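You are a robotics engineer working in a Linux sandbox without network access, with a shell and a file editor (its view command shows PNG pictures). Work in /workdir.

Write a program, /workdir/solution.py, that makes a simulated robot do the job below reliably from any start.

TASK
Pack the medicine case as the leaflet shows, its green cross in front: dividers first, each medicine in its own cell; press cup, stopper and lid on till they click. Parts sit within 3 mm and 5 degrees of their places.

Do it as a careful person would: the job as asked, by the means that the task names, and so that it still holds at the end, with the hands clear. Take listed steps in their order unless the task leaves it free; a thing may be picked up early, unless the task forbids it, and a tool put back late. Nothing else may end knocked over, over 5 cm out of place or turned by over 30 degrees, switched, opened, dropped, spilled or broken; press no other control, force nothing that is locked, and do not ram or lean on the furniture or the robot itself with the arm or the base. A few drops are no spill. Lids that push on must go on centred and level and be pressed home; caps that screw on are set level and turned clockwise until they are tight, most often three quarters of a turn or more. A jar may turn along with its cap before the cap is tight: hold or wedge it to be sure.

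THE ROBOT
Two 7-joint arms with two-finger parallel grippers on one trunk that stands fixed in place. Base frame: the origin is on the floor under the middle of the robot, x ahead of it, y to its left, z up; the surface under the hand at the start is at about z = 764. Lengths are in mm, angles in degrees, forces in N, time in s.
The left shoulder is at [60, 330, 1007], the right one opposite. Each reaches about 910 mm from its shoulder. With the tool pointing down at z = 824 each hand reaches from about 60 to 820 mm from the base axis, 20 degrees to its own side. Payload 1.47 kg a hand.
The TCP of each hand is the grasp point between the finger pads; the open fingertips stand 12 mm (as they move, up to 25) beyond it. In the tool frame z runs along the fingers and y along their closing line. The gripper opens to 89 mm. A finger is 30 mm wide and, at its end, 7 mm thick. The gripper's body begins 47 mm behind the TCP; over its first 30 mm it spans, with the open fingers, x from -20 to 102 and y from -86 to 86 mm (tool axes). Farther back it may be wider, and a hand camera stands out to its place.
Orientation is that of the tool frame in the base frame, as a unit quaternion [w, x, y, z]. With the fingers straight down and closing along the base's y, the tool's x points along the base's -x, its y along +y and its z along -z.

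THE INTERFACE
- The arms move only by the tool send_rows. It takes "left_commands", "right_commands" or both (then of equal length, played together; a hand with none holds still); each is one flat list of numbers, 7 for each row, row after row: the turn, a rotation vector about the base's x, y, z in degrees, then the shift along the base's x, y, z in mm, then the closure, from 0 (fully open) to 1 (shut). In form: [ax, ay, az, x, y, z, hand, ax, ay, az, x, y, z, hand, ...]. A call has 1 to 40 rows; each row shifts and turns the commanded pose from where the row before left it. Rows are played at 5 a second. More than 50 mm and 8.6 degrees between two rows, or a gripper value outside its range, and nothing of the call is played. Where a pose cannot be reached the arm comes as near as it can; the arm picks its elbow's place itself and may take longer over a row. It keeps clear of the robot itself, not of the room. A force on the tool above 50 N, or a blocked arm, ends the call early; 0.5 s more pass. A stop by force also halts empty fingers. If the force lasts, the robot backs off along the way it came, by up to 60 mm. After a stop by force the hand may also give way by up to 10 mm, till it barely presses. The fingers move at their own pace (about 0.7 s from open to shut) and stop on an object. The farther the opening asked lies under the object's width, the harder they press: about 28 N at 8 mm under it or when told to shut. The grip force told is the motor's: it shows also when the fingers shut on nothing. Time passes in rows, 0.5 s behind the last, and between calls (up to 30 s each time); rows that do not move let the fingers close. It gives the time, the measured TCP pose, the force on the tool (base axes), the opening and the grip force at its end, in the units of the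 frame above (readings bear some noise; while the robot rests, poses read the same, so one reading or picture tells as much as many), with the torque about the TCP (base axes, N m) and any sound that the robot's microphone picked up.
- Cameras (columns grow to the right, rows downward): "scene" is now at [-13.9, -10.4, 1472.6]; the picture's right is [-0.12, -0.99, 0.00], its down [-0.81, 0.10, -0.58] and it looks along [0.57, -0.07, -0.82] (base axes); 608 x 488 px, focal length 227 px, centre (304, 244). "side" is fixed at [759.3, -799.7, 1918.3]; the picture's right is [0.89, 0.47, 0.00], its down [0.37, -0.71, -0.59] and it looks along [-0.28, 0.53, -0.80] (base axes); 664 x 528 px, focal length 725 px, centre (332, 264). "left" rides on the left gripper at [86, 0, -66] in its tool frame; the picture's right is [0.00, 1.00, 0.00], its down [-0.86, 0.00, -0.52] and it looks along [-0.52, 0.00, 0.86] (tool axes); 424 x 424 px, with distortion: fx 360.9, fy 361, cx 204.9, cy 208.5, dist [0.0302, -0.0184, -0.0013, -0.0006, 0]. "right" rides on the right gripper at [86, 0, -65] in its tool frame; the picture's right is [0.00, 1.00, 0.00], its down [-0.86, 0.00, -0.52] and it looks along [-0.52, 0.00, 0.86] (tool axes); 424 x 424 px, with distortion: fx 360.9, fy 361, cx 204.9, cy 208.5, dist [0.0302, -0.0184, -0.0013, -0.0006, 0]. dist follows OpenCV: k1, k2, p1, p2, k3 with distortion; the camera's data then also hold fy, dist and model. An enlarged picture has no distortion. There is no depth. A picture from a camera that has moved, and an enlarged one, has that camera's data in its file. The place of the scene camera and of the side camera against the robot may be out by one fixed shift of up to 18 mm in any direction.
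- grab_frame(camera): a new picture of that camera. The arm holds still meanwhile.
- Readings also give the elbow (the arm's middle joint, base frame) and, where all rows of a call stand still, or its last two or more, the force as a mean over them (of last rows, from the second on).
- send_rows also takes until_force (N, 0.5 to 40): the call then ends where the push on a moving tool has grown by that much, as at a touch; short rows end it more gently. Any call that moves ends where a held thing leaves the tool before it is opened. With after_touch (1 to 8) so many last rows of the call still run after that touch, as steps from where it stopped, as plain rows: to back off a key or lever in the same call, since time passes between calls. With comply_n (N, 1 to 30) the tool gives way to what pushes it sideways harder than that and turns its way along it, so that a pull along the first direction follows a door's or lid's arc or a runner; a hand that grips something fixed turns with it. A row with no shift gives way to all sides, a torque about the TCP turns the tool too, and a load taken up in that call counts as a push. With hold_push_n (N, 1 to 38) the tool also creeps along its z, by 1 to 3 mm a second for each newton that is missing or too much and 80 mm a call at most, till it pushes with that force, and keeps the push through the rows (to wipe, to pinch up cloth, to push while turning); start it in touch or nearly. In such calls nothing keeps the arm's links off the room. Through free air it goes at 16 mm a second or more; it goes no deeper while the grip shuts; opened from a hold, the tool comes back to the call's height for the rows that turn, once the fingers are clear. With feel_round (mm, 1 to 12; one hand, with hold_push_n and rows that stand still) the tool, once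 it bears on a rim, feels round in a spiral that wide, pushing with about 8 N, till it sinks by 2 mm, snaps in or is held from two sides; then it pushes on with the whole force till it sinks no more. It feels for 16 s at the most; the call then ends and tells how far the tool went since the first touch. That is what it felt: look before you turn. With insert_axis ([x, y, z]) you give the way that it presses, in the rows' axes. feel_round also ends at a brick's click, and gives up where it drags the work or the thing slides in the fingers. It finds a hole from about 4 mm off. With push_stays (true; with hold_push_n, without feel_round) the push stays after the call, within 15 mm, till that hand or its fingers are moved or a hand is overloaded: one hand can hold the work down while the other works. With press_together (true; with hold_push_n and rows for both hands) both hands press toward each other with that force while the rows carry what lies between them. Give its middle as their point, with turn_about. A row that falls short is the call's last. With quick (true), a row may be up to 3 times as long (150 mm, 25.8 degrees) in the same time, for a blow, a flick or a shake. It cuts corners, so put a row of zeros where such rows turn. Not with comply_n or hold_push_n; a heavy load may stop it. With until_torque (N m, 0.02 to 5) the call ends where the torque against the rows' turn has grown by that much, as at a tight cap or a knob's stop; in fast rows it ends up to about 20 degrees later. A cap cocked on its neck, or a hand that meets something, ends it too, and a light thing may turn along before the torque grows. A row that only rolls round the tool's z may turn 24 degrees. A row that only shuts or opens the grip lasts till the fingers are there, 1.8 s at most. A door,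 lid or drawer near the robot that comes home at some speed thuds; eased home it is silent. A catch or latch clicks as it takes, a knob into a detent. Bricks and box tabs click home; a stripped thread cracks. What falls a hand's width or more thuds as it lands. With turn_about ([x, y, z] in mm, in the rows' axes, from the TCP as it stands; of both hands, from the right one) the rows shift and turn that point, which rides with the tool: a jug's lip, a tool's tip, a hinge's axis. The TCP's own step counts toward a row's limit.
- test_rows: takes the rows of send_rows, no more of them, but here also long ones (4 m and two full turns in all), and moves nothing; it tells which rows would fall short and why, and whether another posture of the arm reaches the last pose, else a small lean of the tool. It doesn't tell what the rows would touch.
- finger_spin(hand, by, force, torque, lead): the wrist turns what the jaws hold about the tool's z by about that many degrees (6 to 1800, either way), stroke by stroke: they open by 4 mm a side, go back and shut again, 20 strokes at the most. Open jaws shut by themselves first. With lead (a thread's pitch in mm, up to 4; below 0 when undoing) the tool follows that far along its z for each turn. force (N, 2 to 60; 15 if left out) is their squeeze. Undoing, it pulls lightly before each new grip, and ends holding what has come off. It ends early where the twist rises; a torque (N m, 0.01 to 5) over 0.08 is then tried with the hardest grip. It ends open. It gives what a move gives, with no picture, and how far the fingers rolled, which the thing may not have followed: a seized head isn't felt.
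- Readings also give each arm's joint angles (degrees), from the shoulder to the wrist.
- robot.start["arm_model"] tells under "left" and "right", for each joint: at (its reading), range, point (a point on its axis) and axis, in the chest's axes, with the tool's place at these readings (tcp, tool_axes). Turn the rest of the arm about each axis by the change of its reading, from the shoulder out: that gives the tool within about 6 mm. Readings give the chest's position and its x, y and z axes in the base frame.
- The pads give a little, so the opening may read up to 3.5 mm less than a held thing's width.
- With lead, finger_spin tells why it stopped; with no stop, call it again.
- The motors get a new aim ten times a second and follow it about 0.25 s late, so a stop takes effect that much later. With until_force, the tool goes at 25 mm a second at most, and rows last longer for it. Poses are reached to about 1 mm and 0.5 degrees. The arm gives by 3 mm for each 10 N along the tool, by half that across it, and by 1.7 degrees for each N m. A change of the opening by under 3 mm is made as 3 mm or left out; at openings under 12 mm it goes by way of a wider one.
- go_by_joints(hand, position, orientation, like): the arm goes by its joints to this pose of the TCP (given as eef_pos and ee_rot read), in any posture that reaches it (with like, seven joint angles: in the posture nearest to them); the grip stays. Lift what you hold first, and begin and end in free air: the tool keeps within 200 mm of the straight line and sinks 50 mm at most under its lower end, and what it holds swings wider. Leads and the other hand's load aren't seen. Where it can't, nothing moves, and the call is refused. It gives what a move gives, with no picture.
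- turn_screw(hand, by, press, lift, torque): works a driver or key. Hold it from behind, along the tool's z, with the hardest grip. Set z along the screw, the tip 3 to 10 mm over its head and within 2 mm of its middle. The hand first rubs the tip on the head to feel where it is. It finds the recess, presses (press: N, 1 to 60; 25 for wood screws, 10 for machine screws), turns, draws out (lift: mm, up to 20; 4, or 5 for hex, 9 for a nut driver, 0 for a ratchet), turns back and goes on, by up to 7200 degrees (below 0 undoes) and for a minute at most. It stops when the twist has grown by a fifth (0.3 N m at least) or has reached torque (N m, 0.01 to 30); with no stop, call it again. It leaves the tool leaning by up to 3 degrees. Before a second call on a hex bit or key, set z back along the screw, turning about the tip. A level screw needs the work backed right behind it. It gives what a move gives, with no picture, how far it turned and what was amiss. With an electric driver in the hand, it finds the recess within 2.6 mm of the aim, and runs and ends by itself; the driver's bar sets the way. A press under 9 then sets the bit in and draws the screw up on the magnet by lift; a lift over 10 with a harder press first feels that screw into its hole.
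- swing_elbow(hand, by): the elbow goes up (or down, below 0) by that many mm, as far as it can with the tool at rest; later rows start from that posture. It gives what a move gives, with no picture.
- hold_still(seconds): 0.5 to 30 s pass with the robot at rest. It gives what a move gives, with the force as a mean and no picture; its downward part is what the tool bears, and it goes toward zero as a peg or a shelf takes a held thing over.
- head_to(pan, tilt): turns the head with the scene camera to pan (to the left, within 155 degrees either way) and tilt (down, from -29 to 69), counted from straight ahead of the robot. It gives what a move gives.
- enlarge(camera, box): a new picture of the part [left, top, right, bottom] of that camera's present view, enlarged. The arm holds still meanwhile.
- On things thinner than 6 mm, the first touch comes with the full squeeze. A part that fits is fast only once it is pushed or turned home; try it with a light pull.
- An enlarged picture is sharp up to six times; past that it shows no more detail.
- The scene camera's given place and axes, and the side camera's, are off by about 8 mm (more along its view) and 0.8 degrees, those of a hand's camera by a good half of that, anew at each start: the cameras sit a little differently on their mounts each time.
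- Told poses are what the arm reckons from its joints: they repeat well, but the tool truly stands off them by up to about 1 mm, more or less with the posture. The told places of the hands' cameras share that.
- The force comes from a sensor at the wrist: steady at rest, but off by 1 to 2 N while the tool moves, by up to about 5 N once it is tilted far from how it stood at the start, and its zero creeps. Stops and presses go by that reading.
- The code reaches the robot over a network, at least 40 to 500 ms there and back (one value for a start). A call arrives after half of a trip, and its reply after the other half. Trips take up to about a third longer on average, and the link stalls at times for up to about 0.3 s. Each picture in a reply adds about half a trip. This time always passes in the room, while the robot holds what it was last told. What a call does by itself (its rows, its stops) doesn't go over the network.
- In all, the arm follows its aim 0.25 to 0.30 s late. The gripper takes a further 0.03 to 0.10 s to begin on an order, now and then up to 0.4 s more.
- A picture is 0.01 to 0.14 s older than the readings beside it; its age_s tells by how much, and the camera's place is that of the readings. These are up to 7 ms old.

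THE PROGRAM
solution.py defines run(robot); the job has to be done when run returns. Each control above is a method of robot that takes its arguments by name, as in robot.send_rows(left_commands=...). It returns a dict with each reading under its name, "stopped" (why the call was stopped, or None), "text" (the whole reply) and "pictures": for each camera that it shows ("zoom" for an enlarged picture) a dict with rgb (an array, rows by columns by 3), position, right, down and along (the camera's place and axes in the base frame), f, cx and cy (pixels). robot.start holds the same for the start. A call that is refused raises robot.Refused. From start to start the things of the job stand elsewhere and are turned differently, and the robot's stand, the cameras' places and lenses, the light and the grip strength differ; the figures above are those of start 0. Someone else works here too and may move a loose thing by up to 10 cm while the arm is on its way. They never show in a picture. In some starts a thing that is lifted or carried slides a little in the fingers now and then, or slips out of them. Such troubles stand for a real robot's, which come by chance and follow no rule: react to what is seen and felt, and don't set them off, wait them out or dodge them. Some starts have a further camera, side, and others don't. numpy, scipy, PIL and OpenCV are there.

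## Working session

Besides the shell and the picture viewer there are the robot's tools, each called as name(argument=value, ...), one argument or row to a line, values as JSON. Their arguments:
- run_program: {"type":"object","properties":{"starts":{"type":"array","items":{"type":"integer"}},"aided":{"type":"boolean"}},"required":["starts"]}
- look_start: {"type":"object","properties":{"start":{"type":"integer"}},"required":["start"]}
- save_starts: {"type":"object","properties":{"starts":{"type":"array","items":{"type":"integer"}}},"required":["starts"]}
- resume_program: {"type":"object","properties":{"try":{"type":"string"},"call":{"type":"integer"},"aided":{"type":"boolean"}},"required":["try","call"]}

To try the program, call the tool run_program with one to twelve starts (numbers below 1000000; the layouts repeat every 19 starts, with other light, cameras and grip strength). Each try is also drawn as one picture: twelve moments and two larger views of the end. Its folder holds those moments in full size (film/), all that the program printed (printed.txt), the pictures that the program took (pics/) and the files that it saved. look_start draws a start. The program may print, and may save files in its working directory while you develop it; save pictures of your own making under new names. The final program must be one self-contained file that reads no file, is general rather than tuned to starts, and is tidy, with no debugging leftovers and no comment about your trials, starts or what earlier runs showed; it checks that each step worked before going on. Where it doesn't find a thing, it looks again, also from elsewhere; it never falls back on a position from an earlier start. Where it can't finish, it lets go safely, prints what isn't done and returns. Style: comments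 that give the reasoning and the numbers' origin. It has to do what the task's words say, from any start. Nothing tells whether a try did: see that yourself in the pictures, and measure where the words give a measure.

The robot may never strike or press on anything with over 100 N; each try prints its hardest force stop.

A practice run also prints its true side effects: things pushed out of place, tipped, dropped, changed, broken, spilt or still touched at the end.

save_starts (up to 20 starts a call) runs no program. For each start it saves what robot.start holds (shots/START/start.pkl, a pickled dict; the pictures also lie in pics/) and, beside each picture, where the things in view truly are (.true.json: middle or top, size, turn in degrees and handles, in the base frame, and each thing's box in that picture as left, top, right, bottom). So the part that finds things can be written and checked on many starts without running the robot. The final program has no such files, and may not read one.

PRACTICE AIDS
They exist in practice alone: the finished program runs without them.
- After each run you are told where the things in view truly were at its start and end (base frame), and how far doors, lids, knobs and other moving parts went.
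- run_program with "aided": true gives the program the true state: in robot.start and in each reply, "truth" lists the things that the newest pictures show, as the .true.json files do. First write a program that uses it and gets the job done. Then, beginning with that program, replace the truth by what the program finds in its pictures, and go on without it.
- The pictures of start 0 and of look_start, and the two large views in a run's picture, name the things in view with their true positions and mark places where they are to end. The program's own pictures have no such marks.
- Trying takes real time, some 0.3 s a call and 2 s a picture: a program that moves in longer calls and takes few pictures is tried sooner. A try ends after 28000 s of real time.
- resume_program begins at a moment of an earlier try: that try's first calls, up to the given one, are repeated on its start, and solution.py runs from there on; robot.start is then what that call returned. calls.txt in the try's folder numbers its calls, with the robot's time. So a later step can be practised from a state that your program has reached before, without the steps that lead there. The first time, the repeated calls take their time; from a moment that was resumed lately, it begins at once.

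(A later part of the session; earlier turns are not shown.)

```bash
cd /workdir && sed -n 260,520p src/g_cell.py; cat src/z_harness.py; cat t86.py t87.py off.py
```

```text
        floor = Shape(box(60, 150, (4, 5)))
        return np.median(np.vstack([view.rgb[view.silhouette([(floor, T)]) > 0]
                                    for view, T in zip(views, poses)]), axis=0)

    def find_leaflet(self, view):
        """The leaflet is the one tall thing near the parts; it stands behind the board."""
        starts = [pose(self.case[:3, 3] + [x, y, -BOARD_STEP])
                  for x in (330, 370, 410) for y in range(-90, 100, 45)]
        fits = [fit(LEAFLET, T, [view], free(24, 0, 0, 7)) for T in starts]
        T = max(fits, key=lambda item: item[1])[0]
        self.furniture = [(LEAFLET, fit(LEAFLET, T, [view], free(4, 2, 0.5, 2))[0])]

    def look_at_case(self, arm):
        """Views of the empty case from all round, each with the case's pose as it shows there."""
        middle = apply(self.case, Z * 15)
        ahead, views, poses = heading(middle - arm.shoulder), [], []
        for yaw, lean in ((140, 0), (75, 10), (0, 50), (0, 20), (-75, 15), (-140, 5)):
            for more in (0, 10, -10, 20, -20):
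                R = pointing_down(ahead + arm.side * yaw, lean + more)
                T = pose(middle - R @ (CAMERA_ALONG * 300 + CAMERA_AT), R)
                if self.fits(arm, T, self.obstacles(), 50):
                    self.travel(arm, T)
                    view = self.picture(arm, 1.2 if views else 1)
                    T, edges = case_in(view, TABLE + BOARD_STEP, poses + [self.case])
                    self.note("calib", None, T[:3, 3], round(edges * 100))
                    if edges > 0.66:
                        views.append(view)
                        poses.append(T)
                        middle = apply(T, Z * 15)
                    break
        if len(views) < 3:
            raise Trouble(f"the {arm.name} camera could not be calibrated")
        arm.camera.white = self.white_in(views, poses)
        self.park(arm)
        return zip(views, poses)

    def follow_case(self, views, more=()):
        """The case has some 3 mm of play, which is also how thick its walls are: try all round."""
        others = self.things()[1:] + list(more)
        fits = [fit(CASE, shifted(self.case, by), views, free(2.5, 0.7, 0, 0.6), others)
                for by in (0 * X, 3 * X, -3 * X, 3 * Y, -3 * Y)]
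        T, edges = max(fits, key=lambda item: item[1])
        if edges > 0.6:
            for part in self.parts:     # what is in it has come along
                if part.packed and part.pose is not None:
                    part.pose = T @ inverse(self.case) @ part.pose
            self.case = T
            for view in views:      # so that all is measured against the case, whichever arm looks
                seen, edges = fit(CASE, T, [view], free(1.5, 1, 0, 0.3), others, search=False)
                if edges > 0.6:
                    view.error = T @ inverse(seen) @ view.error

    # ---- finding the parts

    def closer_fit(self, part, T, views):
        """The best Sighting of the part about the pose T, however it may stand, lie or lean."""
        others = self.things(part)
        starts = guesses(part, apply(T, part.marker.middle), views, others, self.case, True)
        return best_fit(part, [T] + [T for _, T in starts], views, others)

    def possible(self, part, sighting):
        """Whether enough of the part would show, in a place where it can be."""
        middle = apply(sighting.pose, part.marker.middle)
        return (sighting.seen > 0.5 and not impossible(part, sighting, self.things(part), self.case)
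                and all(np.linalg.norm(middle - spot) > 15 for spot in part.ruled_out))

    def sighting(self, part, views, reach):
        """The likeliest Sighting of the part within `reach` of where it was last seen, if any."""
        def worth(s):       # what only one view shows is less sure
            return merit(s) + 0.15 * min(s.seen, 2)

        others = self.things(part)
        known = [t for t in self.things() if t[0] is not CASE or part.colour == "white"]
        spots, found = list(part.ruled_out), []
        for view in views:
            for near in blobs(part, view, known, self.case[2, 3] + 0.8 * part.marker.middle[2]):
                if (all(np.linalg.norm((near - spot)[:2]) > 20 for spot in spots)
                        and (reach is None or np.linalg.norm(near - part.last_seen) < reach)
                        and WORK_AREA.distance(apply(inverse(self.case), near)) < 0):
                    spots.append(near)
                    found += guesses(part, near, views, others, self.case, False)[:1]
        starts = [T for score, T in sorted(found, key=lambda item: -item[0]) if score > 0.33]
        sightings = [best_fit(part, [T], views, others) for T in starts[:4] + part.hunches]
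        best = max((s for s in sightings if self.possible(part, s)), key=worth, default=None)
        if best and 0.6 < merit(best) < 1.0:
            closer = self.closer_fit(part, best.pose, views)
            if worth(closer) > worth(best) and self.possible(part, closer):
                return closer
        return best

    def adopt(self, part, sighting):
        """Takes the sighting for the part's pose, until it has been measured from close by."""
        self.note("stock", part, sighting)
        part.pose, part.last_seen = sighting.pose, apply(sighting.pose, part.shape.middle)
        part.hunches = []
        # Only a fall stands a part on its head.
        part.sure = 9 if tilt(part.pose) < 30 and not part.fell else 0

    def take_stock(self, views):
        """Looks for the loose parts in these views: the missing ones, and any that has been moved.

        Known things are blanked out, so the order runs from the plainest to those that a piece of
        another part could pass for.
        """
        loose = [p for p in self.parts if not p.packed and all(p is not a.held for a in self.arms)]
        for part in sorted(loose, key=lambda p: (p.colour == "white", -p.shape.radius)):
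            others, least, reach = self.things(part), 0.78, None
            if part.pose is not None:
                old = judge(part, part.pose, views, others)
                if merit(old) < 0.6 and old.seen > 0.5:
                    old = best_fit(part, [part.pose], views, others)
                if old.seen > 0.9 and old.colour < 0.15 and old.edges < 0.35:
                    part.pose = None
                else:
                    least, reach = max(1.0, merit(old) + 0.1), 130      # things get moved by 100 mm
            if part.pose is None or old.seen > 0.3:
                best = self.sighting(part, views, reach)
                if best and merit(best) > least:
                    self.adopt(part, best)
                    self.add_rack(part, views)

    def survey(self):
        """Looks over the whole board. The hands also see the leaflet better than the head does."""
        views = [self.look_down_on(apply(self.case, [*spot, 0])) for spot in SURVEY]
        T = self.furniture[0][1]
        T = pose([*T[:2, 3], self.table], turn(Z, heading(T[:3, 0])))
        self.furniture = [(LEAFLET, fit(LEAFLET, T, views, free(10, 0, 0, 4))[0])]
        self.take_stock(views)

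    def add_rack(self, part, views):
        """A divider can't stand by itself: where one does from the first, there is a rack.

        With its foot hidden, it fits almost as well farther along: so it is fitted anew.
        """
        if part.rack and not part.tried and tilt(part.pose) < 12:
            self.furniture = [thing for thing in self.furniture if thing[0] is not part.rack]
            level = pose([*part.pose[:2, 3], self.case[2, 3]], turn(Z, heading(part.pose[:3, 0])))
            fits = [refit(part, T, views, free(5, 0, 0, 2), self.things(part) + [(part.rack, T)])
                    for T in [level @ pose(Y * y) for y in range(-48, 49, 8)]]
            part.pose = max(fits, key=merit).pose
            part.last_seen = apply(part.pose, part.shape.middle)
            self.furniture.append((part.rack, part.pose))

    def search(self, part):
        """Looks for a missing part, from where it was last seen outward.

        Only when nothing clearly is the part, is a faint likeness worth a closer look.
        """
        def promise(sighting):      # what falls comes down near where it was let go
            return merit(sighting) - np.linalg.norm(sighting.pose[:3, 3] - last) / 900

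        last = self.case[:3, 3] if part.last_seen is None else part.last_seen
        spots = [last] + [apply(self.case, [*spot, 0]) for spot in SURVEY + WIDER]
        views, found = [], []
        for spot in sorted(spots, key=lambda spot: np.linalg.norm((spot - last)[:2])):
            with contextlib.suppress(Trouble):
                views.append(self.look_down_on(spot))
                self.take_stock(views[-4:])
                if part.pose is not None:
                    return
                found += filter(None, [self.sighting(part, views[-4:], None)])
        if part.colour == "white" and part.fell:    # on the white case it makes no blob
            views = self.look_into_case()
            for T in [self.case @ cell(row, column) for row in (-1, 1) for column in range(4)]:
                seen = self.closer_fit(part, T, views)
                found += [seen] * self.possible(part, seen)
        if not found:
            part.ruled_out = []
            raise Trouble(f"the {part.name} was not found")
        self.adopt(part, max(found, key=promise))

    def look_round(self, points, distance, count, screens, cost=lambda sight: 0, zoom=1.0):
        """Views of the points from `count` different sides, by the nearer hand."""
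        arm, views = self.arms_by_distance(points.mean(0))[0], []

        def costs(sight):
            overlap = sum(max(0, 50 - angle_between(sight, view.pose[:3, 2])) for view in views)
            return cost(sight) + overlap / 10

        self.open_wide(arm)
        for _ in range(count):
            self.face(arm, points, distance, 33, costs, screens)
            views.append(self.picture(arm, zoom))
        return views

    def look_into_case(self):
        """Views from three sides, each just wide enough for the filled case."""
        return self.look_round(apply(self.case, CASE.points + Z * 30), 340, 3, (), zoom=1.25)

    def measure(self, part):
        """Measures a part from close by; False if it isn't where it was thought to be.

        Two sides are enough, unless it is in doubt which way up the part is.
        """
        def cost(sight):    # not edge on, and not from where it could not be made out before
            overlap = sum(max(0, 30 - angle_between(sight, vain)) for vain in part.vain_sights)
            return ((part.kind == "divider") * 6 * max(0, 0.35 - abs(sight @ part.pose[:3, 0]))
                    + overlap / 20)

        near = apply(part.pose, part.marker.middle)
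        points, distance = apply(part.pose, part.shape.surface[::7]), 200 + 1.1 * part.shape.radius
        sides = 2 if part.sure > 0.2 else 4
        views = self.look_round(points, distance, sides, self.things(part), cost)
        if in_case(self.case, near):
            self.follow_case(views)
        best, others = self.closer_fit(part, part.pose, views), self.things(part)
        there = (convincing(best) and not impossible(part, best, others, self.case)
                 and sum(merit(judge(part, best.pose, [v], others)) > 0.45 for v in views) >= 2)
        self.note("measure", part, best, there)
        if there:
            part.pose = right_way_up(part, best.pose, views, others)
            part.last_seen = apply(part.pose, part.shape.middle)
            part.ruled_out, part.vain_sights = [], []
            self.note("way up", part, tilt(part.pose), round(part.sure, 2))
        else:
            part.pose, part.hunches = None, []
            if merit(best) < 0.8 or part.vain_sights:      # a near miss gets one more chance
                part.ruled_out.append(near)
            part.vain_sights += [view.pose[:3, 2] for view in views]
        self.take_stock(views)
        return there

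    def open_wide(self, arm):
        """Opens the empty fingers out of the camera's view, higher up if there is no room here."""
        for rise in (0, 30, 60) * (arm.asked < FULL_OPENING - 1):
            T = shifted(arm.aim, Z * rise)
            joints = arm.posture(T, margin=0)
            if joints is not None and self.room(arm, T, joints, self.obstacles(), FULL_OPENING) > 8:
                if rise:
                    arm.move(T)
                return arm.open_to(FULL_OPENING)

    def locate(self, part):
        """Measures the part, and searches for it whenever it is not where it was thought to be."""
        for _ in range(6):
            if part.pose is None:
                self.search(part)
            if self.measure(part):
                return
        raise Trouble(f"the {part.name} could not be measured")

    def find_strays(self):
        """A part that isn't known can't be kept clear of: looks once for each that is missing."""
        for part in self.parts:
            if part.pose is None and not part.packed and not part.missed:
                try:
                    self.locate(part)
                except Trouble:
                    part.missed = True

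    def note(self, *what):
        pass


# ---- development harness: records every call for offline replay
import pickle as _pickle, time as _time, traceback as _tb
np.set_printoptions(precision=1, suppress=True, linewidth=200)
_run = run
_LIMIT = [2100]
_LOG = open('log.txt', 'w')
class _Rec:
    def __init__(s, robot):
        s.r = robot; s.Refused = robot.Refused; s.start = robot.start; s.log = []; s.tag = ''; s.snaps = []; s.now = 0
    def __getattr__(s, name):
        def f(**kw):
            t0 = _time.time()
            if s.log and s.now > _LIMIT[0]: raise RuntimeError('time limit')
            try: rep = getattr(s.r, name)(**kw)
            except s.Refused as e:
                s.log.append(dict(call=name, kw=kw, refused=str(e), tag=s.tag)); print('  [c%d refused] %s' % (len(s.log), str(e)[:150]), file=_LOG); raise
            s.now = rep.get('t', s.now)
            keep = dict(rep); keep.pop('text', None)
            keep['pictures'] = {c: dict(p, rgb=cv2.imencode('.png', p['rgb'], [cv2.IMWRITE_PNG_COMPRESSION, 1])[1]) for c, p in rep.get('pictures', {}).items()}
            s.log.append(dict(call=name, kw=kw, reply=keep, tag=s.tag, wall=_time.time() - t0))
            if rep.get('stopped') and 'as much as' not in rep['stopped']: print('  [c%d stopped] %s' % (len(s.log), rep['stopped'][:90]), file=_LOG)
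            if rep.get('heard'): print('  [c%d heard] %s' % (len(s.log), rep['heard']), file=_LOG)
            return rep
        return f
def _fmt(x):
    if isinstance(x, Sighting): return 'at %s tilt %.1f e%.2f c%.2f s%.1f' % (x.pose[:3, 3], tilt(x.pose), x.edges, x.colour, x.seen)
    if isinstance(x, float): return '%.1f' % x
    return str(x)
def _note(self, what, part, *more):
    rec = self.link.robot; rec.tag = what + ' ' + (part.name if part else '')
    print('c%d t%.0f %s %s' % (len(rec.log), self.link.readings['t'], rec.tag, ' '.join(map(_fmt, more))), file=_LOG, flush=True)
    rec.snaps.append(dict(i=len(rec.log), tag=rec.tag, case=self.case, front=self.front, furniture=[([q.points for q in s.solids], T) for s, T in self.furniture], more={p.name: (p.sure, list(p.hunches), list(p.tried), p.fell, p.borne) for p in self.parts},
        parts={p.name: (p.pose, p.packed, p.clicked, p.last_seen, list(p.ruled_out)) for p in self.parts},
        arms=[(a.camera.seat, a.camera.offset, a.camera.white, a.aim, a.asked, a.held and a.held.name, a.hold and tuple(a.hold), a.in_hand) for a in self.arms]))
Workcell.note = _note
_print = print
def print(*a, **k):
    _print(*a, **k)
    if 'file' not in k: _print('>>', *a, file=_LOG, flush=True)
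def run(robot):
    rec = _Rec(robot); t0 = _time.time()
    try: _run(rec)
    except Exception: print(_tb.format_exc()[-900:])
    finally:
        _pickle.dump(dict(start=rec.start, log=rec.log, snaps=rec.snaps), open('rec.pkl', 'wb'))
        print('wall %.0f s, cpu %.0f s, %d calls, %d pictures' % (_time.time() - t0, _time.process_time(), len(rec.log), sum(len(e.get('reply', {}).get('pictures', {})) for e in rec.log)))
        _LOG.close()
_pack = Job.pack
def _new_pack(self):
    try: _pack(self)
    except Trouble: raise
    except Exception:
        print(_tb.format_exc()[-700:]); raise
Job.pack = _new_pack
exec(open('/workdir/off.py').read())
import sys
def collect(run,upto=None):
    d=load(run); s0=[s for s in d['snaps'] if s['tag'].startswith('measure')][0]
    J=at_snap(d,s0['i'],s0); Tt=truths(d); K=pose(Tt['K']); out={'left':[],'right':[]}
    racks=[(rack(14.5,140),K@pose([105,290,0]))]+[(rack(22.5,80),K@pose([x,210,0])) for x in (-60,-15,30)]
    P={TN.get(p.name,'short divider'):p for p in J.parts}; moved_=set()
    for e in J.pics:
        if upto and e['i']>upto: break
        v=view_of(J,e); things=[]
        for t in e['truth'] or []:
            c=np.array(t['centre'])
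            if t['name']=='medicine case': things.append(('case',CASE,pose(c-Z*20,turn(Z,t['yaw']+90))))
            elif t['name'] in P and t.get('tilt',0)<1 and t['name']!='case lid':
                p=P[t['name']]; foot=c-p.shape.middle
                if abs(foot[2]-772)<0.8: foot[2]=772; things.append((t['name'],p.shape,pose(foot,turn(Z,t['yaw']+90))))
        for n,sh,T in things:
            m=apply(T,sh.middle)
            if np.linalg.norm(v.project(m)-v.centre)>110 or np.linalg.norm(m-v.eye)<190: continue
            if n not in('case','long divider','short divider','plaster carton','saline carton','lotion bottle','eye drop bottle'): continue
            if n=='case' and e['i']>s0['i']: continue
            oth=racks+[(s,t) for q,s,t in things if t is not T]
            F,q=fit(sh,T,[v],free(6,2,0.3,0.7 if 'bottle' not in n else 0),oth)
            if q<0.62: continue
            t=Traces(v,sh,F,oth,1)
            if t.count<50: continue
            o,w=t.nearest_edges(0.4)
            out[e['cam']].append(dict(i=e['i'],n=n,T=T,told=v.told,f=v.f,c=v.centre,loc=t.local,px=t.pixels+o[:,None]*t.normals,nr=t.normals,w=np.sqrt(w)*0.7*min(1,(100/t.count)**.5),q=np.array(e['read'][e['cam']+'_joint angles'])))
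    return J,out
def analyse(J,out,show):
    for a in J.arms:
        obs=out[a.name]
        for o in obs:
            tool,ax,pt=a.forward(o['q']); o['ax'],o['pt']=ax,pt
        def res(x,joints,per=None):
            seat=nudged(np.eye(4),x[:6]); R=[x[:3]/6,x[3:6]/0.6,x[6:9]/1,x[9:]/(0.3 if joints else 1e-4)]
            for o in obs:
                w=(o['ax']*x[9:,None]).sum(0); sft=np.cross(o['ax']*x[9:,None]*math.pi/180,o['told'][:3,3]-o['pt']).sum(0)
                cp=nudged(o['told'],np.r_[sft+x[6:9],w])@seat
                q=apply(inverse(cp),apply(o['T'],o['loc'])); r=((o['c']+o['f']*q[:,:2]/q[:,2:]-o['px'])*o['nr']).sum(1); R.append(r*o['w'])
                if per is not None: per.append(np.linalg.lstsq(o['nr']*o['w'][:,None],r*o['w'],rcond=None)[0]*q[:,2].mean()/o['f'])
            return np.concatenate(R)
        E=[]
        for joints in (0,1):
            x=least_squares(res,np.zeros(16),args=(joints,)).x; per=[]; res(x,joints,per); per=np.array(per); E.append(per)
            print(a.name,len(obs),'joints' if joints else 'seat  ','rms %.2f max %.2f'%(np.sqrt((per**2).mean()),np.abs(per).max()),x[:6],x[6:9],x[9:] if joints else '')
        if show:
            for o,e0,e1 in zip(obs,*E): print('   ',o['i'],o['n'],e0,e1,np.round(o['q']))
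for run in sys.argv[2:]:
    print(run); analyse(*collect(run),int(sys.argv[1]))
src=open('/workdir/t86.py').read().split('for run in sys.argv')[0]; exec(src)
for run in sys.argv[1:]:
    J,out=collect(run); print(run); analyse(J,out,0); sys.stdout.flush()
    cal=[]
    for a in J.arms:
        poses=[]
        for e in J.pics:
            if e['cam']==a.name and e['i']<=[s for s in J.d['snaps'] if s['tag'].startswith('calib')][-1]['i']:
                v=view_of(J,e); T,q=fit(CASE,pose(truths(J.d)['K']),[v],free(4,4,1,1)); t=Traces(v,CASE,T,(),1); o,w=t.nearest_edges(0.4)
                cal.append(dict(arm=a.name,told=v.told,f=v.f,c=v.centre,loc=t.local,px=t.pixels+o[:,None]*t.normals,nr=t.normals,w=np.sqrt(w)*0.7,q=np.array(e['read'][a.name+'_joint angles']),e=q))
    pickle.dump(dict(start={k:v for k,v in J.d['start'].items() if k!='pictures'},out=out,cal=cal,K=truths(J.d)['K']),open('/tmp/cal_%s.pkl'%run.split('/')[1],'wb'))
# offline: a Job without a robot
exec(open('/workdir/dv.py').read())
import json
class NoRobot:
    Refused=KeyError
def blank(k):
    r=NoRobot(); r.start=pickle.load(open(f'/workdir/shots/{k}/start.pkl','rb')); J=Job(r); J.front=np.eye(4)
    T={}; shorts={}
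    for f in glob.glob(f'/workdir/shots/{k}/**/*.true.json',recursive=True):
        j=json.load(open(f)); j=j['things'] if isinstance(j,dict) and 'things' in j else j
        for t in j:
            T[t['name']]=t
    K=np.array(T['long divider']['centre'])-[105,290,17]; J.case=pose(K); J.T=T
    J.furniture=[(LEAFLET,pose(K+[360,0,-8]))]
    for p in J.parts:
        if 'short' in p.name: p.pose=pose(K+[-60+45*(int(p.name[-1])-1),210,0])
        elif p.name=='lid': p.pose=pose(K+[155,0,0])
        elif TN[p.name] in T:
            t=T[TN[p.name]]; R=turn(Z,t['yaw']+90)
            if t.get('tilt',0)>60: R=turn(Z,t['yaw'])@turn(Y,90)
            p.pose=pose(np.array(t['centre'])-R@p.shape.middle,R)
        if p.pose is not None: p.last_seen=apply(p.pose,p.shape.middle)
    for a in J.arms:
        a.aim=J.parked(a); J.link.readings[a.name+'_joint angles']=a.posture(a.aim)
    return J
def fill(J,name):
    for p in J.parts:
        if p.name==name: return p
        p.pose=J.goal(p); p.packed=True
def show(J,p,pl):
    if pl is None: return 'NONE'
    kind='hand over' if pl.goal is None else 'direct' if np.allclose(pl.goal,J.goal(p)) else 'stand' if tilt(pl.goal)<5 else 'lay'
    return '%s %s cost %.1f w%.0f z%.0f lean %.0f'%(kind,pl.arm.name,pl.cost,pl.hold.width,pl.hold.point[2],angle_between(pl.take.tool[:3,2],-Z))
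def at_snap(run,i,s=None):
    """the Job as it was at the last note before call i, with new code"""
    d=load(run) if isinstance(run,str) else run; r=NoRobot(); r.start=d['start']; J=Job(r); s=s or [s for s in d['snaps'] if s['i']<=i][-1]
    J.case,J.front=s['case'],s['front']; J.furniture=[(LEAFLET if k==0 else Shape(*map(Solid,pts)),T) for k,(pts,T) in enumerate(s['furniture']) if k==0 or isinstance(pts,list)]
    P={p.name:p for p in J.parts}
    for n in ('stopper','cup'):
        if s['parts'][n][1]: P[n].base.join(P[n])
    for n,v in s['parts'].items(): P[n].pose,P[n].packed,P[n].clicked,P[n].last_seen,P[n].ruled_out=v
    for n,v in s.get('more',{}).items(): P[n].sure,P[n].hunches,P[n].tried,P[n].fell,P[n].borne=v
    if 'more' not in s:
        K=[q for q in d['snaps'] if q['tag'].startswith('stock')][0]['case']
        J.furniture+=[(rack(14.5,140),K@pose([105,290,0]))]+[(rack(22.5,80),K@pose([x,210,0])) for x in (-60,-15,30)]
    for a,v in zip(J.arms,s['arms']):
        a.camera.seat,a.camera.offset,a.camera.white,a.aim,a.asked,h,hold,a.in_hand=v; a.held=P.get(h); a.hold=hold and Hold(*hold)
    for e in d['log'][:i]: J.link.readings.update(e.get('reply',{}))
    J.P=P; J.d=d; J.pics=[e for e in pics(d) if e['cam']!='scene']; return J
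def view_of(J,e):
    g=[]
    for a in J.arms:
        n=a.name; w,x,y,z=e['read'][n+'_ee_rot']; g.append((gripper(round(e['read'][n+'_gripper_width']))[n!=e['cam']],a.camera.offset@pose(e['read'][n+'_eef_pos'],Rotation.from_quat([x,y,z,w]).as_matrix())))
    return View(e['pic'],J.arms[e['cam']=='right'].camera,g)
def last_views(J,i,n=2): return [view_of(J,e) for e in [e for e in J.pics if e['i']<=i][-n:]]

def true_of(J,part,i,near=None,n=2):
    E=[e for e in J.pics if e['i']<=i][-n:]
    C=[t for e in E for t in e['truth'] or [] if t['name']==TN.get(part.name,'short divider')]
    return min(C,key=lambda t:np.linalg.norm(np.array(t['centre'])-near)) if C and near is not None else (C[-1] if C else None)
```

```bash
cd /workdir && sed -n 1,350p src/h_job.py
```

```text
# ------------------------------------------------------------------------- choosing the grip

HOVER = 45.0                # takes the fingertips clear of any part that they held
CARRY = 100.0               # takes a held part clear of the tallest medicine, which is 77 mm
APART = 170.0               # from so far back along its tool, a hand comes to the other one

# A tool pose at a part: its cost, the pose, the part's pose (as turned) and the fingers' opening.
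Stance = collections.namedtuple("Stance", "cost tool at opening")
# How to move a part: the arm, its hold, its Stance for taking, and where the part is to go.
Plan = collections.namedtuple("Plan", "cost arm hold take goal")


def way_out(tool):
    """Upward, as nearly as the fingers can go without moving sideways against the part."""
    return unit(Z - tool[:3, 1] * tool[2, 1])


def lean_cost(tools):
    """A tool works best pointing down and closing level; past 76 and 46 degrees it is no use."""
    lean = np.degrees(np.arccos(np.clip(-tools[..., 2, 2], -1, 1)))
    slope = np.degrees(np.arcsin(np.clip(np.abs(tools[..., 2, 1]), 0, 1)))
    return np.where((lean < 76) & (slope < 46), (lean / 22) ** 1.5 + (slope / 10) ** 2, np.inf)


def alike(part, T):
    """The poses that the part's symmetry makes the same as T."""
    if part.kind == "round" and tilt(T) > 0.5:      # so that at one of them the fingers close level
        T = T @ pose(R=turn(Z, heading(T[2, :2])))
    return T @ part.symmetries


def resting(part, R, spot):
    """The part turned by R, with its middle over the spot and its lowest point as high as that."""
    middle = R @ part.shape.middle
    return pose(spot - [middle[0], middle[1], (part.shape.points @ R[2]).min()], R)


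class Planner(Workcell):

    def goal(self, part):
        return (self.case @ self.front if part.base is None else part.base.pose) @ part.goal

    def stance(self, arm, part, T, hold, grip, obstacles, lift, bound=np.inf):
        """The best Stance to have the part at T in this grip, if one costs less than `bound`.

        The arm must also reach the pose that lies `lift` above it.
        """
        ats = alike(part, T)
        costs, best = lean_cost(ats @ grip), None
        fences = [(CLUTTER, self.case), self.parked_bodies[self.other(arm)]]
        for k in np.argsort(costs):
            if costs[k] >= bound:
                break
            tool = ats[k] @ grip
            joints = arm.posture(tool)
            if joints is None:
                continue
            # What has been tried before is less promising than something new.
            cost = costs[k] + arm.strain(tool, joints) + 1.5 * sum(
                np.linalg.norm(difference(tool, earlier)) < 12 for earlier in part.tried)
            above = shifted(tool, way_out(tool) * lift)
            joints_above = arm.posture(above) if cost < bound else None
            if joints_above is None or self.room(arm, above, joints_above, fences, 60, 25) < 25:
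                continue
            # The fingers open 9 mm a side where they can, else less; while the opening is small,
            # their tips stand lower.
            for extra, penalty in ((18, 0), (9, 1), (5, 2.5)):
                opening, room = min(max(hold.width + extra, 14), FULL_OPENING), 6
                for rise, width in ((0, hold.width), (0, opening), (20, opening), (40, opening)):
                    if room > 1.2 and cost + penalty + 0.5 * (6 - room) < bound:
                        T = shifted(tool, way_out(tool) * rise)
                        room = self.room(arm, T, joints, obstacles, width, room)
                if room > 1.2 and cost + penalty + 0.5 * (6 - room) < bound:
                    best = Stance(cost + penalty + 0.5 * (6 - room), tool, ats[k], opening)
                    bound = best.cost
        return best

    def plans(self, part, T, goals, arms):
        """For each goal that the part can be brought to from T, the best Plan; None is mid-air."""
        obstacles, ats = self.obstacles(part), alike(part, T)
        ways = [(hold.cost + 3 * (arm is not arms[0]), arm, hold, grip)
                for arm in arms for hold, grip in part.grips]
        floor = np.array([cost + lean_cost(ats @ grip).min() for cost, _, _, grip in ways])

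        @functools.lru_cache(maxsize=None)
        def take(k):
            return self.stance(ways[k][1], part, T, *ways[k][2:], obstacles, HOVER)

        for goal in goals:
            best, bound = None, np.inf
            least = floor + [0 if goal is None else lean_cost(alike(part, goal) @ grip).min()
                             for *_, grip in ways]
            for k in np.argsort(least):
                if least[k] >= bound:
                    break
                if take(k):
                    cost, arm, hold, grip = ways[k]
                    cost += take(k).cost
                    if goal is not None:
                        put = self.stance(arm, part, goal, hold, grip, obstacles, CARRY,
                                          bound - cost)
                        cost += put.cost if put else np.inf
                    if cost < bound:
                        best, bound = Plan(cost, arm, hold, take(k), goal), cost
            if best:
                yield best

    def free_spots(self, part, near):
        """Points on the board with room for the part, the nearest first."""
        def roomy(spot):
            if part.kind == "lid":      # it is long, and always set down the same way round
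                return clearance(spot + LID.surface, things, 21) > 20
            return clearance(spot[None] + Z * 10, things, 150) > part.shape.radius + 15

        things = self.things(part) + [(BLOCKS, self.case)]
        spots = [apply(self.case, [x, y, 0])
                 for x in range(-70, 190, 35) for y in range(-375, 380, 50)]
        return sorted(filter(roomy, spots), key=lambda spot: np.linalg.norm(spot - near))

    def ways_home(self, part):
        """Plans that bring the part to its place, or into a better pose for that; best first.

        A fallen part is stood up on a free spot, unless it can go home with little lean. Failing
        that it is laid on its side, brought nearer, or handed to the other hand.
        """
        near = apply(part.pose, part.shape.middle)
        arms = self.arms_by_distance(near)
        handy = np.array([480, arms[0].side * 230, near[2]])    # where that arm can lean every way
        spots = self.free_spots(part, (near + handy) / 2)[:28:2]
        direct = list(self.plans(part, part.pose, [self.goal(part)], arms))
        yield from (plan for plan in direct if plan.cost < 9 or tilt(part.pose) < 45)
        if part.kind != "divider":
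            for plan in self.plans(part, part.pose, [pose(spot) for spot in spots], arms):
                if any(self.plans(part, plan.goal, [self.goal(part)], arms)):
                    yield plan
        yield from direct
        if part.kind in ("round", "carton") and tilt(part.pose) > 10:
            sides = [turn(Z, yaw) @ turn(axis, 90) for axis in (Y, X) for yaw in range(0, 360, 45)]
            lying = [resting(part, R, spot) for spot in spots[::3] for R in sides]
            for plan in self.plans(part, part.pose, lying, arms):
                spot = np.r_[apply(plan.goal, part.shape.middle)[:2], self.case[2, 3]]
                if any(self.plans(part, plan.goal, [pose(spot)], arms)):
                    yield plan
            handier = [resting(part, part.pose[:3, :3], spot)
                       for spot in self.free_spots(part, handy)[:8]
                       if np.linalg.norm(spot - handy) < np.linalg.norm(near - handy) - 60]
            yield from self.plans(part, part.pose, handier, arms)
        if tilt(part.pose) > 10:
            yield from self.plans(part, part.pose, [None], arms)

    def drags(self, part):
        """Clear, level shifts of the part; first those that end where it can be taken."""
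        def is_open(shift):
            off_board = BOARD.distance(apply(inverse(self.case), middle + shift) * [1, 1, 0])
            return off_board < farthest and clearance(points + shift, obstacles, 1) > touching

        def cost(shift):
            tried = sum(np.linalg.norm((middle + shift - T[:3, 3])[:2]) < 25 for T in part.tried)
            return np.linalg.norm(shift) - clearance(points + shift, others, 45) + 200 * tried

        # Raised a little, so that what the part lies on doesn't count as being in its way.
        points, middle = apply(part.pose, part.shape.surface) + 3 * Z, part.last_seen
        obstacles, others = self.obstacles(part), self.things(part) + [(BLOCKS, self.case)]
        farthest = 1 if points[:, 2].min() > self.case[2, 3] else 60    # it is on the table then
        touching, shifts = clearance(points, obstacles, 1) - 3, []
        for yaw in range(0, 360, 10):
            way = np.outer(range(10, 220, 10), turn(Z, yaw) @ X)
            shifts += list(itertools.takewhile(is_open, way))[2::3]
        arms, shifts = self.arms_by_distance(middle), sorted(shifts, key=cost)[:36]
        for shift in shifts:    # the part may lag behind, so a little less has to do
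            if any(self.plans(part, shifted(part.pose, 0.8 * shift), [None], arms)):
                yield shift
        yield from shifts

    def meeting(self, giver):
        """Where a hand shall offer its part: its pose, and the other hand's hold and grip."""
        def misses_giver(hold, grip):
            stages = ((grip, hold.width + 18), (grip @ pose(-Z * HOVER), FULL_OPENING))
            return all(clearance(apply(T, gripper(round(width))[2]), hand, 9) > 8
                       for T, width in stages)

        part, taker, obstacles = giver.held, self.other(giver), self.obstacles()
        hand = [(gripper(round(giver.opening + 18))[1], inverse(giver.in_hand))]
        grips, options = [], []
        for hold, grip in part.grips:
            put = self.stance(taker, part, self.goal(part), hold, grip, obstacles, CARRY)
            grips += [(put.cost + hold.cost, hold, turned) for turned in part.symmetries @ grip
                      if put and misses_giver(hold, turned)]
        # Each hand leans in from its own side, above a free spot.
        middle = np.array([450, 0, self.case[2, 3]])
        spots = self.free_spots(part, middle)[:12:4] + [middle]
        for (k, spot), height, yaw, lean, roll in itertools.product(
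                enumerate(spots), (130, 200), (-30, 0, 30), (35, 45, 55), range(0, 360, 30)):
            R = pointing_down(taker.side * 90 + yaw, lean) @ turn(Z, roll)
            offer = pose(spot + Z * height, R)
            for cost, hold, grip in grips:
                tool = offer @ giver.in_hand @ grip
                askew = angle_between(tool[:3, 2], giver.side * Y - Z)
                options.append((cost + k + height / 60 + askew / 10, offer, tool, hold, grip))
        for _, offer, tool, hold, grip in sorted(options, key=lambda item: item[0])[:1500]:
            far = tool @ pose(-Z * APART)
            poses = ((giver, offer), (giver, offer @ pose(-Z * APART)), (taker, tool), (taker, far))
            if all(self.fits(arm, T, obstacles, 25) for arm, T in poses):
                body = giver.body(giver.posture(offer))
                if self.room(taker, far, taker.posture(far), [body], FULL_OPENING, 25) >= 25:
                    return offer, hold, grip
        raise Trouble(f"the {part.name} can't be handed over")


# ---------------------------------------------------------------------------------- the job

NEAR_ENOUGH, STRAIGHT_ENOUGH = 2.0, 3.5     # of the 3 mm and 5 degrees; the rest is for measuring
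HARDEST_PUSH = 46.5                         # push fits take up to 45 N; at 50 N the robot stops
ROUNDS_A_PART, ROUNDS_IN_ALL = 16, 100      # a slip and standing the part up again take three
PATIENCE = 1800.0                           # seconds for one part; a plain round takes under 100


class Job(Planner):

    reviewed = False        # whether the medicines have been checked since anything last fell

    # ---- taking

    def close_on(self, arm, part, hold, stance):
        """Goes in from where the hand hovers and closes the fingers; backs out if that fails."""
        hover = arm.aim
        arm.open_to(stance.opening)
        met = arm.bumps(stance.tool)
        if not met:
            if hold.bite < 0:
                arm.move(stance.tool @ pose(Z * 6), step=1, touch=2.5)
            arm.open_to(hold.width - hold.squeeze)
        self.note("closed", part, met, arm.opening, float(arm.reading("gripper_force")), difference(arm.pose, stance.tool))
        if met or not arm.grips(hold):
            arm.open_to(stance.opening)
            arm.move(hover, step=15)
            raise Trouble(f"the fingers did not get hold of the {part.name}")
        arm.held, arm.hold, arm.in_hand = part, hold, inverse(arm.aim) @ stance.at

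    def take(self, part, plan):
        """Takes the part and lifts it; False if it is the lid, and proves fast on the case."""
        arm, tool = plan.arm, plan.take.tool
        part.tried.append(tool)
        hover = shifted(tool, way_out(tool) * HOVER)
        self.open_wide(arm)
        if not self.fits(arm, hover, self.obstacles(), 6):
            arm.open_to(plan.take.opening)
        self.travel(arm, hover)
        # A last look from just above: someone may have moved it.
        view = self.picture(arm)
        seen = refit(part, part.pose, [view], free(3, 0.5, 0, 1), self.things(part))
        self.note("hover", part, seen)
        before, now = apply(part.pose, part.shape.middle), apply(seen.pose, part.shape.middle)
        across = np.cross(now - before, unit(before - view.eye))    # one view tells little of depth
        if merit(seen) < 0.55 or np.linalg.norm(across) > 3.5:
            raise Trouble(f"the {part.name} is not where it was")
        self.close_on(arm, part, plan.hold, plan.take)
        part.packed = False
        # The lid weighs 1.3 N, and 7 N with the full case hanging on it: a light pull tells.
        if (part.kind == "lid" and self.is_home(part, slack=5)
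                and arm.move(shifted(tool, Z * 8), step=1, touch=4.5)):
            arm.move(tool, step=2)
            self.let_go(arm, plan.take.opening)
            part.packed = part.clicked = True
            return False
        arm.move(shifted(tool, Z * 8), shifted(tool, Z * 16), shifted(tool, Z * HOVER), step=15)
        return True

    def hand_over(self, giver):
        """Passes the held part to the other hand, and returns that arm."""
        part, taker = giver.held, self.other(giver)
        offer, hold, grip = self.meeting(giver)
        self.travel(giver, offer)
        self.open_wide(taker)
        self.travel(taker, offer @ giver.in_hand @ grip @ pose(-Z * APART), alone=False)
        far = taker.aim
        try:
            self.measure_held(giver, self.both_views(giver, zoom=1))
            at = giver.pose @ giver.in_hand
            taker.move(at @ grip @ pose(-Z * HOVER), step=20)
            view = self.picture(taker)
            at = fit(part.shape, at, [view], free(1.5, 1.5, 0.5, 0.5), self.things())[0]
            self.close_on(taker, part, hold, Stance(0, at @ grip, at, hold.width + 18))
        except Trouble:
            taker.move(far, step=20)
            raise
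        giver.held = None
        giver.open_to(giver.hold.width + 18)
        giver.move(giver.aim @ pose(-Z * 20), giver.aim @ pose(-Z * APART), step=20)
        self.park(giver)
        return taker

    # ---- placing

    def watch(self, arm, goal):
        """Brings the other hand's camera to see the held part from the side; returns its zoom."""
        part, tool = arm.held, goal @ inverse(arm.in_hand)
        points = np.vstack([apply(shifted(goal, Z * z), part.shape.surface[::7])
                            for z in (part.entry, 80)])
        screens = self.things() + [(gripper(round(arm.opening))[1], shifted(tool, Z * 80))]

        def cost(sight):    # a view along that of the holding hand, or edge on, adds nothing
            return (max(0, 60 - angle_between(sight, tool[:3, :3] @ CAMERA_ALONG)) / 9
                    + (part.kind == "divider") * 12 * max(0, 0.45 - abs(sight @ goal[:3, 0])))

        beside = [arm.body(), arm.body(arm.posture(tool, margin=0))]
        self.open_wide(self.other(arm))
        for distance in (420, 520):
            try:
                self.face(self.other(arm), points, distance, 52, cost, screens, beside)
                return 0.55 * distance / (part.shape.radius + 45)
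            except Trouble:
                pass
        return None

    def both_views(self, arm, zoom):
        return [self.picture(arm)] + ([self.picture(self.other(arm), zoom)] if zoom else [])

    def measure_held(self, arm, views):
        """Finds how the part sits in the fingers now. Between the pads it can slide and swing."""
        part, tool, others, play = arm.held, arm.pose, self.things(), [4, 1.2, 4, 1, 5, 1]
        if arm.hold.width < 5:      # a plate lies flat on the pads: surer than a view of its edge
            x, y = Y * np.sign(arm.in_hand[1, 0]), unit(arm.in_hand[:3, 1] * [1, 0, 1])
            arm.in_hand = pose(arm.in_hand[:3, 3] * [1, 0, 1], np.c_[x, y, np.cross(x, y)])
            play = [4, 0.3, 4, 0, 5, 0]
        freedom = (np.kron(np.eye(2), tool[:3, :3]) * play)[:, np.flatnonzero(play)]

        def fitted(in_hand):
            return refit(part, tool @ in_hand, views, freedom, others)

        best = fitted(arm.in_hand)
        slid = difference(inverse(tool) @ best.pose, arm.in_hand)
        if best.edges < 0.5 or np.abs(slid).max() > 2.5:
            pivot = pose(apply(arm.in_hand, arm.hold.point))
            for x, z, swing in itertools.product((-6, 0, 6), (0, 7), (-24, -12, 0, 12, 24)):
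                slip = nudged(pivot, np.array([x, 0, z, 0, swing, 0])) @ inverse(pivot)
                best = max(best, fitted(slip @ arm.in_hand), key=merit)
        self.note("held", part, best, difference(inverse(tool) @ best.pose, arm.in_hand))
        if merit(best) < 0.55 or not arm.grips(arm.hold):
            raise Trouble(f"the {part.name} is not to be seen in the fingers")
        arm.in_hand = inverse(tool) @ best.pose

    def line_up(self, arm, zoom, put, turned):
        """The tool's pose that sets the held part down truly; `turned` is None for a free spot.

        What the part goes onto is refitted in the same views, so that the arms' errors cancel.
        """
        part, views = arm.held, self.both_views(arm, zoom)
```

```bash
cd /workdir && sed -n 350,700p src/h_job.py
```

```text
        part, views = arm.held, self.both_views(arm, zoom)
        if turned is not None:
            self.follow_case(views, [(part.shape, arm.pose @ arm.in_hand)])
        self.measure_held(arm, views)
        if turned is None:
            return put.at @ inverse(arm.in_hand)
        if part.base:
            others = self.things(part.base) + [(part.shape, arm.pose @ arm.in_hand)]
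            part.base.pose = fit(*part.base.thing, views, free(2, 0.3, 0, 0), others)[0]
        return self.goal(part) @ turned @ inverse(arm.in_hand)

    def slide_down(self, arm, tool, enough):
        """Lowers the held part by feel, till it is within `enough` of `tool` or gets no farther.

        Where it rubs on its guides, the hand gives way to their push and goes on. Returns the
        height that is left.
        """
        unloaded, left, touch = arm.force, np.inf, 4
        while True:
            way = [shifted(tool, Z * z) for z in range(5, -6, -1) if z < left]
            arm.move(*way, step=2.5, touch=touch)
            before, left, touch = left, arm.pose[2, 3] - tool[2, 3], 7
            self.note("down", arm.held, left, arm.force - unloaded, difference(arm.pose, tool))
            if left < enough or before - left < 0.7:
                return left
            aside = arm.pose[:3, 3] - tool[:3, 3] + np.clip(0.25 * (arm.force - unloaded), -1, 1)
            tool = shifted(tool, aside * [1, 1, 0])

    def put(self, arm, goal, for_good):
        """Carries the held part over the goal, lines it up by sight, and sets it down by feel."""
        part = arm.held
        put = self.stance(arm, part, goal, arm.hold, inverse(arm.in_hand), self.obstacles(), CARRY)
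        if put is None:
            raise Trouble(f"the {part.name} can't be set down the way it is held")
        turned, entry = (inverse(goal) @ put.at, part.entry + 4) if for_good else (None, 8)
        high = next((z for z in range(30, 100, 10) if clearance(
            apply(shifted(put.at, Z * z), part.shape.surface), self.obstacles(), 20) >= 20), 100)
        self.travel(arm, shifted(put.tool, Z * high))
        part.tried.append(put.tool)
        zoom = self.watch(arm, put.at)
        tool = self.line_up(arm, zoom, put, turned)
        joints = arm.posture(tool, margin=0.3)
        if joints is None or self.room(arm, tool, joints, self.obstacles(), put.opening) < 0.3:
            raise Trouble(f"the {part.name} has slid too far in the fingers")
        if arm.bumps(shifted(tool, Z * high), shifted(tool, Z * entry)):
            arm.move(shifted(tool, Z * high), step=15)
            raise Trouble(f"the {part.name} met something on its way down")
        clicks, is_divider = self.link.clicks, part.kind == "divider"
        # A divider's slots leave it 0.5 mm a side along its x, so that way is tried farthest.
        for dither in (0 * X, X, -X, Y, -Y, 2 * X, -2 * X):
            tool = shifted(self.line_up(arm, zoom, put, turned), put.at[:3, :3] @ dither * 0.75)
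            arm.move(shifted(tool, Z * entry))
            unloaded = arm.force[2]
            # A stop within 5 mm is the floor or the seat. A divider that is well into its slots
            # finds the rest of the way once it is let go.
            if self.slide_down(arm, tool, 2.5 if is_divider else 5) < (22 if is_divider else 5):
                break
            arm.move(shifted(arm.aim, Z * (tool[2, 3] + entry - arm.aim[2, 3])), step=10)
        else:
            arm.move(shifted(tool, Z * high), step=15)
            raise Trouble(f"the {part.name} does not go in")
        if part.clicks and for_good:    # under a harder push it would slide between the pads
            self.press(arm, unloaded, 0.9 * arm.reading("gripper_force"), tool[2, 3] - 3, clicks)
        part.pose = tool @ arm.in_hand
        self.let_go(arm, put.opening)
        if for_good:
            self.open_wide(arm)
            # The click may come only as the fingers open.
            part.clicked = part.clicks and self.link.clicks > clicks
            self.inspect([self.joined(part)], self.both_views(arm, zoom))

    def let_go(self, arm, opening):
        arm.held.last_seen = apply(arm.held.pose, arm.held.shape.middle)
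        arm.held = None
        arm.open_to(opening)
        arm.move(shifted(arm.aim, way_out(arm.aim) * HOVER), step=10)

    # ---- pressing home

    def press(self, arm, unloaded, most, lowest, clicks):
        """Pushes ever harder, till a click, `most` N or the height `lowest`; returns the push.

        Under the push the arm gives by 0.3 to 1 mm a newton, and not only upward: left alone it
        would drag the part sideways. So each step allows for what the arm gave at the last.
        """
        at, push = arm.aim, 0.0
        for _ in range(14):
            if self.link.clicks > clicks or push > most - 1 or at[2, 3] < lowest:
                break
            given = difference(arm.pose, arm.aim)
            if push < 3:
                aim = shifted(arm.aim, -Z * 2.5)
            else:
                aim = nudged(at, -given * min(2 * push, push + 8, most) / push)
            arm.move(aim, aim, step=2)
            at, push = pose([*at[:2, 3], arm.pose[2, 3]], at[:3, :3]), arm.force[2] - unloaded
            self.note("press", None, round(push, 1), round(at[2, 3] - lowest - 4, 1), difference(arm.pose, at), arm.force[:2], self.link.clicks - clicks)
        arm.move(at, step=3)
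        return push

    def poke(self, part, points, rise):
        """Brings shut fingertips `rise` over the first of the points; there has to be room for them
        at each. Returns the arm and its pose with the tips at that point."""
        over = points[0] + Z * rise
        for arm in self.arms_by_distance(over):
            turns, back = [pointing_down(yaw) for yaw in range(0, 360, 45)], arm.aim[:3, :3].T
            for R in sorted(turns, key=lambda R: np.linalg.norm(turn_vector(R @ back))):
                tools = [pose(point + Z * fingertip(0), R) for point in [over, *points]]
                postures = [arm.posture(T, margin=0.6) for T in tools]
                if all(joints is not None for joints in postures) and all(
                        self.room(arm, T, joints, self.obstacles(part), 1) > 2
                        for T, joints in zip(tools, postures)):
                    arm.open_to(0)
                    self.travel(arm, tools[0])
                    return arm, tools[1]
        raise Trouble(f"the fingertips can't get at the {part.name}")

    def press_with_fingertips(self, part):
        """Presses on the part's top with shut fingers, which can push harder than a grip holds."""
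        arm, tool = self.poke(part, [apply(part.pose, Z * part.shape.points[:, 2].max())], 25)
        unloaded, clicks, part.borne = arm.force[2], self.link.clicks, 0.0
        if arm.move(shifted(tool, Z * -10), step=2, touch=4):
            part.borne = self.press(arm, unloaded, HARDEST_PUSH, tool[2, 3] - 8, clicks)
        arm.move(shifted(tool, Z * 25), step=10)
        part.clicked = self.link.clicks > clicks
        self.joined(part)

    # ---- checking

    def is_home(self, part, slack=0.0):
        """Whether the part is at its place, or no more than `slack` above it."""
        goal = self.goal(part)
        off = apply(part.pose, part.shape.middle) - apply(goal, part.shape.middle)
        self.note("off", part, off, turn_between(part, part.pose, goal))
        # What sits in slots or has clicked on is held true, and only has to be at the right one.
        # The rest is judged less strictly with each try, as each brings the risk of a slip.
        held_true = part.kind == "divider" or part.clicks
        near = 4.5 if held_true else min(NEAR_ENOUGH + 0.1 * len(part.tried), 2.7)
        if part.kind == "divider":      # its ends are hidden, so it is poorly measured lengthwise
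            off -= 0.6 * (off @ goal[:3, 1]) * goal[:3, 1]
        return (np.linalg.norm(off[:2]) < near and -4 < off[2] < 2.8 + slack
                and turn_between(part, part.pose, goal) < STRAIGHT_ENOUGH + slack)

    @staticmethod
    def joined(part):
        """The part, or once it has clicked onto a bottle, that bottle with it."""
        if part.clicked and part.base:
            part.base.join(part)
            return part.base
        return part

    def settle(self, part):
        """Notes whether the part, as just measured, is packed."""
        part.packed = self.is_home(part) and (part.clicked or not part.clicks)

    def inspect(self, parts, views):
        """Checks parts that should be at their places; what isn't surely so gets a closer look."""
        self.follow_case(views)
        for part in parts:
            seen = best_fit(part, [part.pose], views, self.things(part))
            self.note("inspect", part, seen)
            part.packed = False
            if convincing(seen):
                part.pose = seen.pose
                self.settle(part)

    # ---- trouble

    def set_aside(self, arm):
        """Sets the held part down by feel, as it is held; on a free spot if one can be reached."""
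        part = arm.held
        R = (arm.aim @ arm.in_hand)[:3, :3]
        for spot in self.free_spots(part, arm.aim[:3, 3])[:8]:
            above = resting(part, R, spot + Z * 40) @ inverse(arm.in_hand)
            if self.fits(arm, above, self.obstacles(), CLEAR):
                with contextlib.suppress(Trouble):
                    self.travel(arm, above)
                    break
        lowest = apply(arm.aim @ arm.in_hand, part.shape.points)[:, 2].min()
        arm.move(shifted(arm.aim, Z * (self.table - 6 - lowest)), step=3, touch=4)
        part.pose = arm.pose @ arm.in_hand
        self.let_go(arm, arm.hold.width + 12)

    def recover(self):
        """Frees the hands after trouble. What has slipped out is looked for under the hand."""
        for arm in self.arms:
            if arm.held and arm.grips(arm.hold):
                with contextlib.suppress(Trouble):
                    self.set_aside(arm)
            if arm.held:
                part, arm.held = arm.held, None
                part.hunches = [T for T in (part.pose, self.goal(part))
                                if np.linalg.norm((T - arm.pose)[:2, 3]) < 100]
                part.pose, part.last_seen = None, apply(arm.pose @ arm.in_hand, part.shape.middle)
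                part.fell, self.reviewed = True, False
                arm.open_to(arm.hold.width + 12)
                with contextlib.suppress(Trouble):
                    arm.move(shifted(arm.aim, Z * HOVER), step=15)

    def drag(self, part):
        """Draws a part into the open, with the fingertips on its top; False if there is no way."""
        heights = apply(part.pose, part.shape.points)[:, 2]
        top = np.r_[part.last_seen[:2], heights.max() + 3]
        for shift in self.drags(part):
            with contextlib.suppress(Trouble):
                arm, tool = self.poke(part, np.linspace(top, top + shift, 8), 40)
                break
        else:
            return False
        part.tried.append(shifted(tool, shift))
        if arm.move(shifted(tool, -Z * (np.ptp(heights) + 6)), step=2, touch=3):
            part.pose, part.last_seen = None, part.last_seen + shift
            # The rows that stand still give the push a second to build up.
            arm.move(*[arm.aim] * 5, shifted(arm.aim, shift), step=3, hold_push_n=5.0)
        arm.move(shifted(arm.aim, Z * 70), step=15)
        arm.aim = arm.pose      # the robot has moved its aim to keep up the push
        return True

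    def move_away(self, part, point):
        """Sets the part down on a free spot well away from the point; False if there is no way."""
        self.locate(part)
        spots = [pose(spot) for spot in self.free_spots(part, part.last_seen)
                 if np.linalg.norm(spot - point) > 150]
        arms = self.arms_by_distance(part.last_seen)
        plan = next(self.plans(part, part.pose, spots[:14], arms), None)
        if plan and self.take(part, plan):
            self.put(plan.arm, plan.goal, for_good=False)
        return plan is not None

    def make_room(self, part):
        """For a part that the fingers can't get at: gets it and its neighbours apart."""
        def gap(other):
            return clearance(apply(other.pose, other.shape.surface), [part.thing], 60)

        in_the_case = in_case(self.case, part.last_seen)
        near = [p for p in self.parts if p is not part and p.pose is not None and gap(p) < 60
                and (in_the_case or not p.packed)]
        for other in near:      # the short dividers are alike, so another of them may go first
            if other.shape is part.shape and not other.packed and tilt(other.pose) < 10:
                return self.advance(other)
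        movable = sorted((p for p in near if p.kind != "divider"), key=gap)
        remedies = [functools.partial(self.move_away, p, part.last_seen) for p in movable[:3]]
        if not in_the_case:     # a medicine would tip or roll, so for those it is the last resort
            low = part.kind == "divider" or part.base
            remedies.insert(0 if low else len(remedies), functools.partial(self.drag, part))
        if not any(remedy() for remedy in remedies):
            raise Trouble(f"there is no way to take the {part.name}")

    # ---- the steps

    def advance(self, part):
        """Measures the part and does the next thing that it needs."""
        self.find_strays()
        self.locate(part)
        if part.borne and part.borne > HARDEST_PUSH - 2 and self.is_home(part):
            part.clicked = True     # unheard, but no push fit takes more
        self.settle(self.joined(part))
        if part.packed:
            return
        if part.clicks and part.borne is None and self.is_home(part, slack=5):
            return self.press_with_fingertips(part)
        part.clicked, part.borne = False, None
        plan = next(self.ways_home(part), None)
        if plan is None:
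            return self.make_room(part)
        goal = self.goal(part)
        for_good = plan.goal is None or np.allclose(plan.goal, goal)
        self.note("plan", part, plan.arm.name, round(plan.cost, 1), plan.hold.width, for_good, plan.goal is None,
                  round(angle_between(plan.take.tool[:3, 2], -Z)))
        if not self.take(part, plan):
            return
        if plan.goal is None:
            self.put(self.hand_over(plan.arm), goal, for_good)
        else:
            self.put(plan.arm, plan.goal, for_good)

    def review(self, lid):
        """Later work may have shifted the medicines, and the lid will hide them: checks them all.

        A lid that has fallen onto them comes off first; one that fell into place has missed them.
        """
        medicines = [p for p in self.parts if p.kind != "divider" and not p.clicks]
        filled_case = [(CASE, self.case)] + [p.thing for p in medicines]
        if lid.fell:
            self.locate(lid)
        if not lid.fell or clearance(apply(lid.pose, LID.surface), filled_case, 9) > 5:
            self.inspect(medicines, self.look_into_case())
        elif not self.is_home(lid, slack=5) and self.move_away(lid, self.case[:3, 3]):
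            return
        self.reviewed = True

    def pack(self):
        """Works on the first part that isn't packed, round after round, until none is left."""
        self.get_ready()
        self.survey()
        part = None
        for _ in range(ROUNDS_IN_ALL):
            waiting = [p for p in self.parts if not p.packed]
            if not waiting:
                return
            # A part that has had to make room for another goes back in after that one.
            if part is not waiting[0] and (part not in waiting or part.kind == "lid"):
                part, rounds, began = waiting[0], 0, self.link.readings["t"]
            rounds += 1
            if rounds > ROUNDS_A_PART or self.link.readings["t"] > began + PATIENCE:
                break
            try:
                if part.kind == "lid" and not self.reviewed:
                    self.review(part)
                else:
                    self.advance(part)
            except Trouble as trouble:
                print(f"{part.name}: {trouble}")
                self.recover()
        raise Trouble(f"the {part.name} could not be packed")

    def stand_clear(self):
        """Sets down whatever is still held, and takes both hands away."""
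        with contextlib.suppress(Trouble):
            self.recover()
        for arm in self.arms:
            with contextlib.suppress(Trouble):
                self.park(arm)


def run(robot):
    job = Job(robot)
    try:
        job.pack()
    except Exception as error:      # whatever went wrong, the hands have to let go safely
        print(f"Stopped: {error}")
    if job.case is not None:
        job.stand_clear()
    left = [part.name for part in job.parts if not part.packed]
    print("Not done: " + ", ".join(left) if left else "The case is packed and shut.")
```

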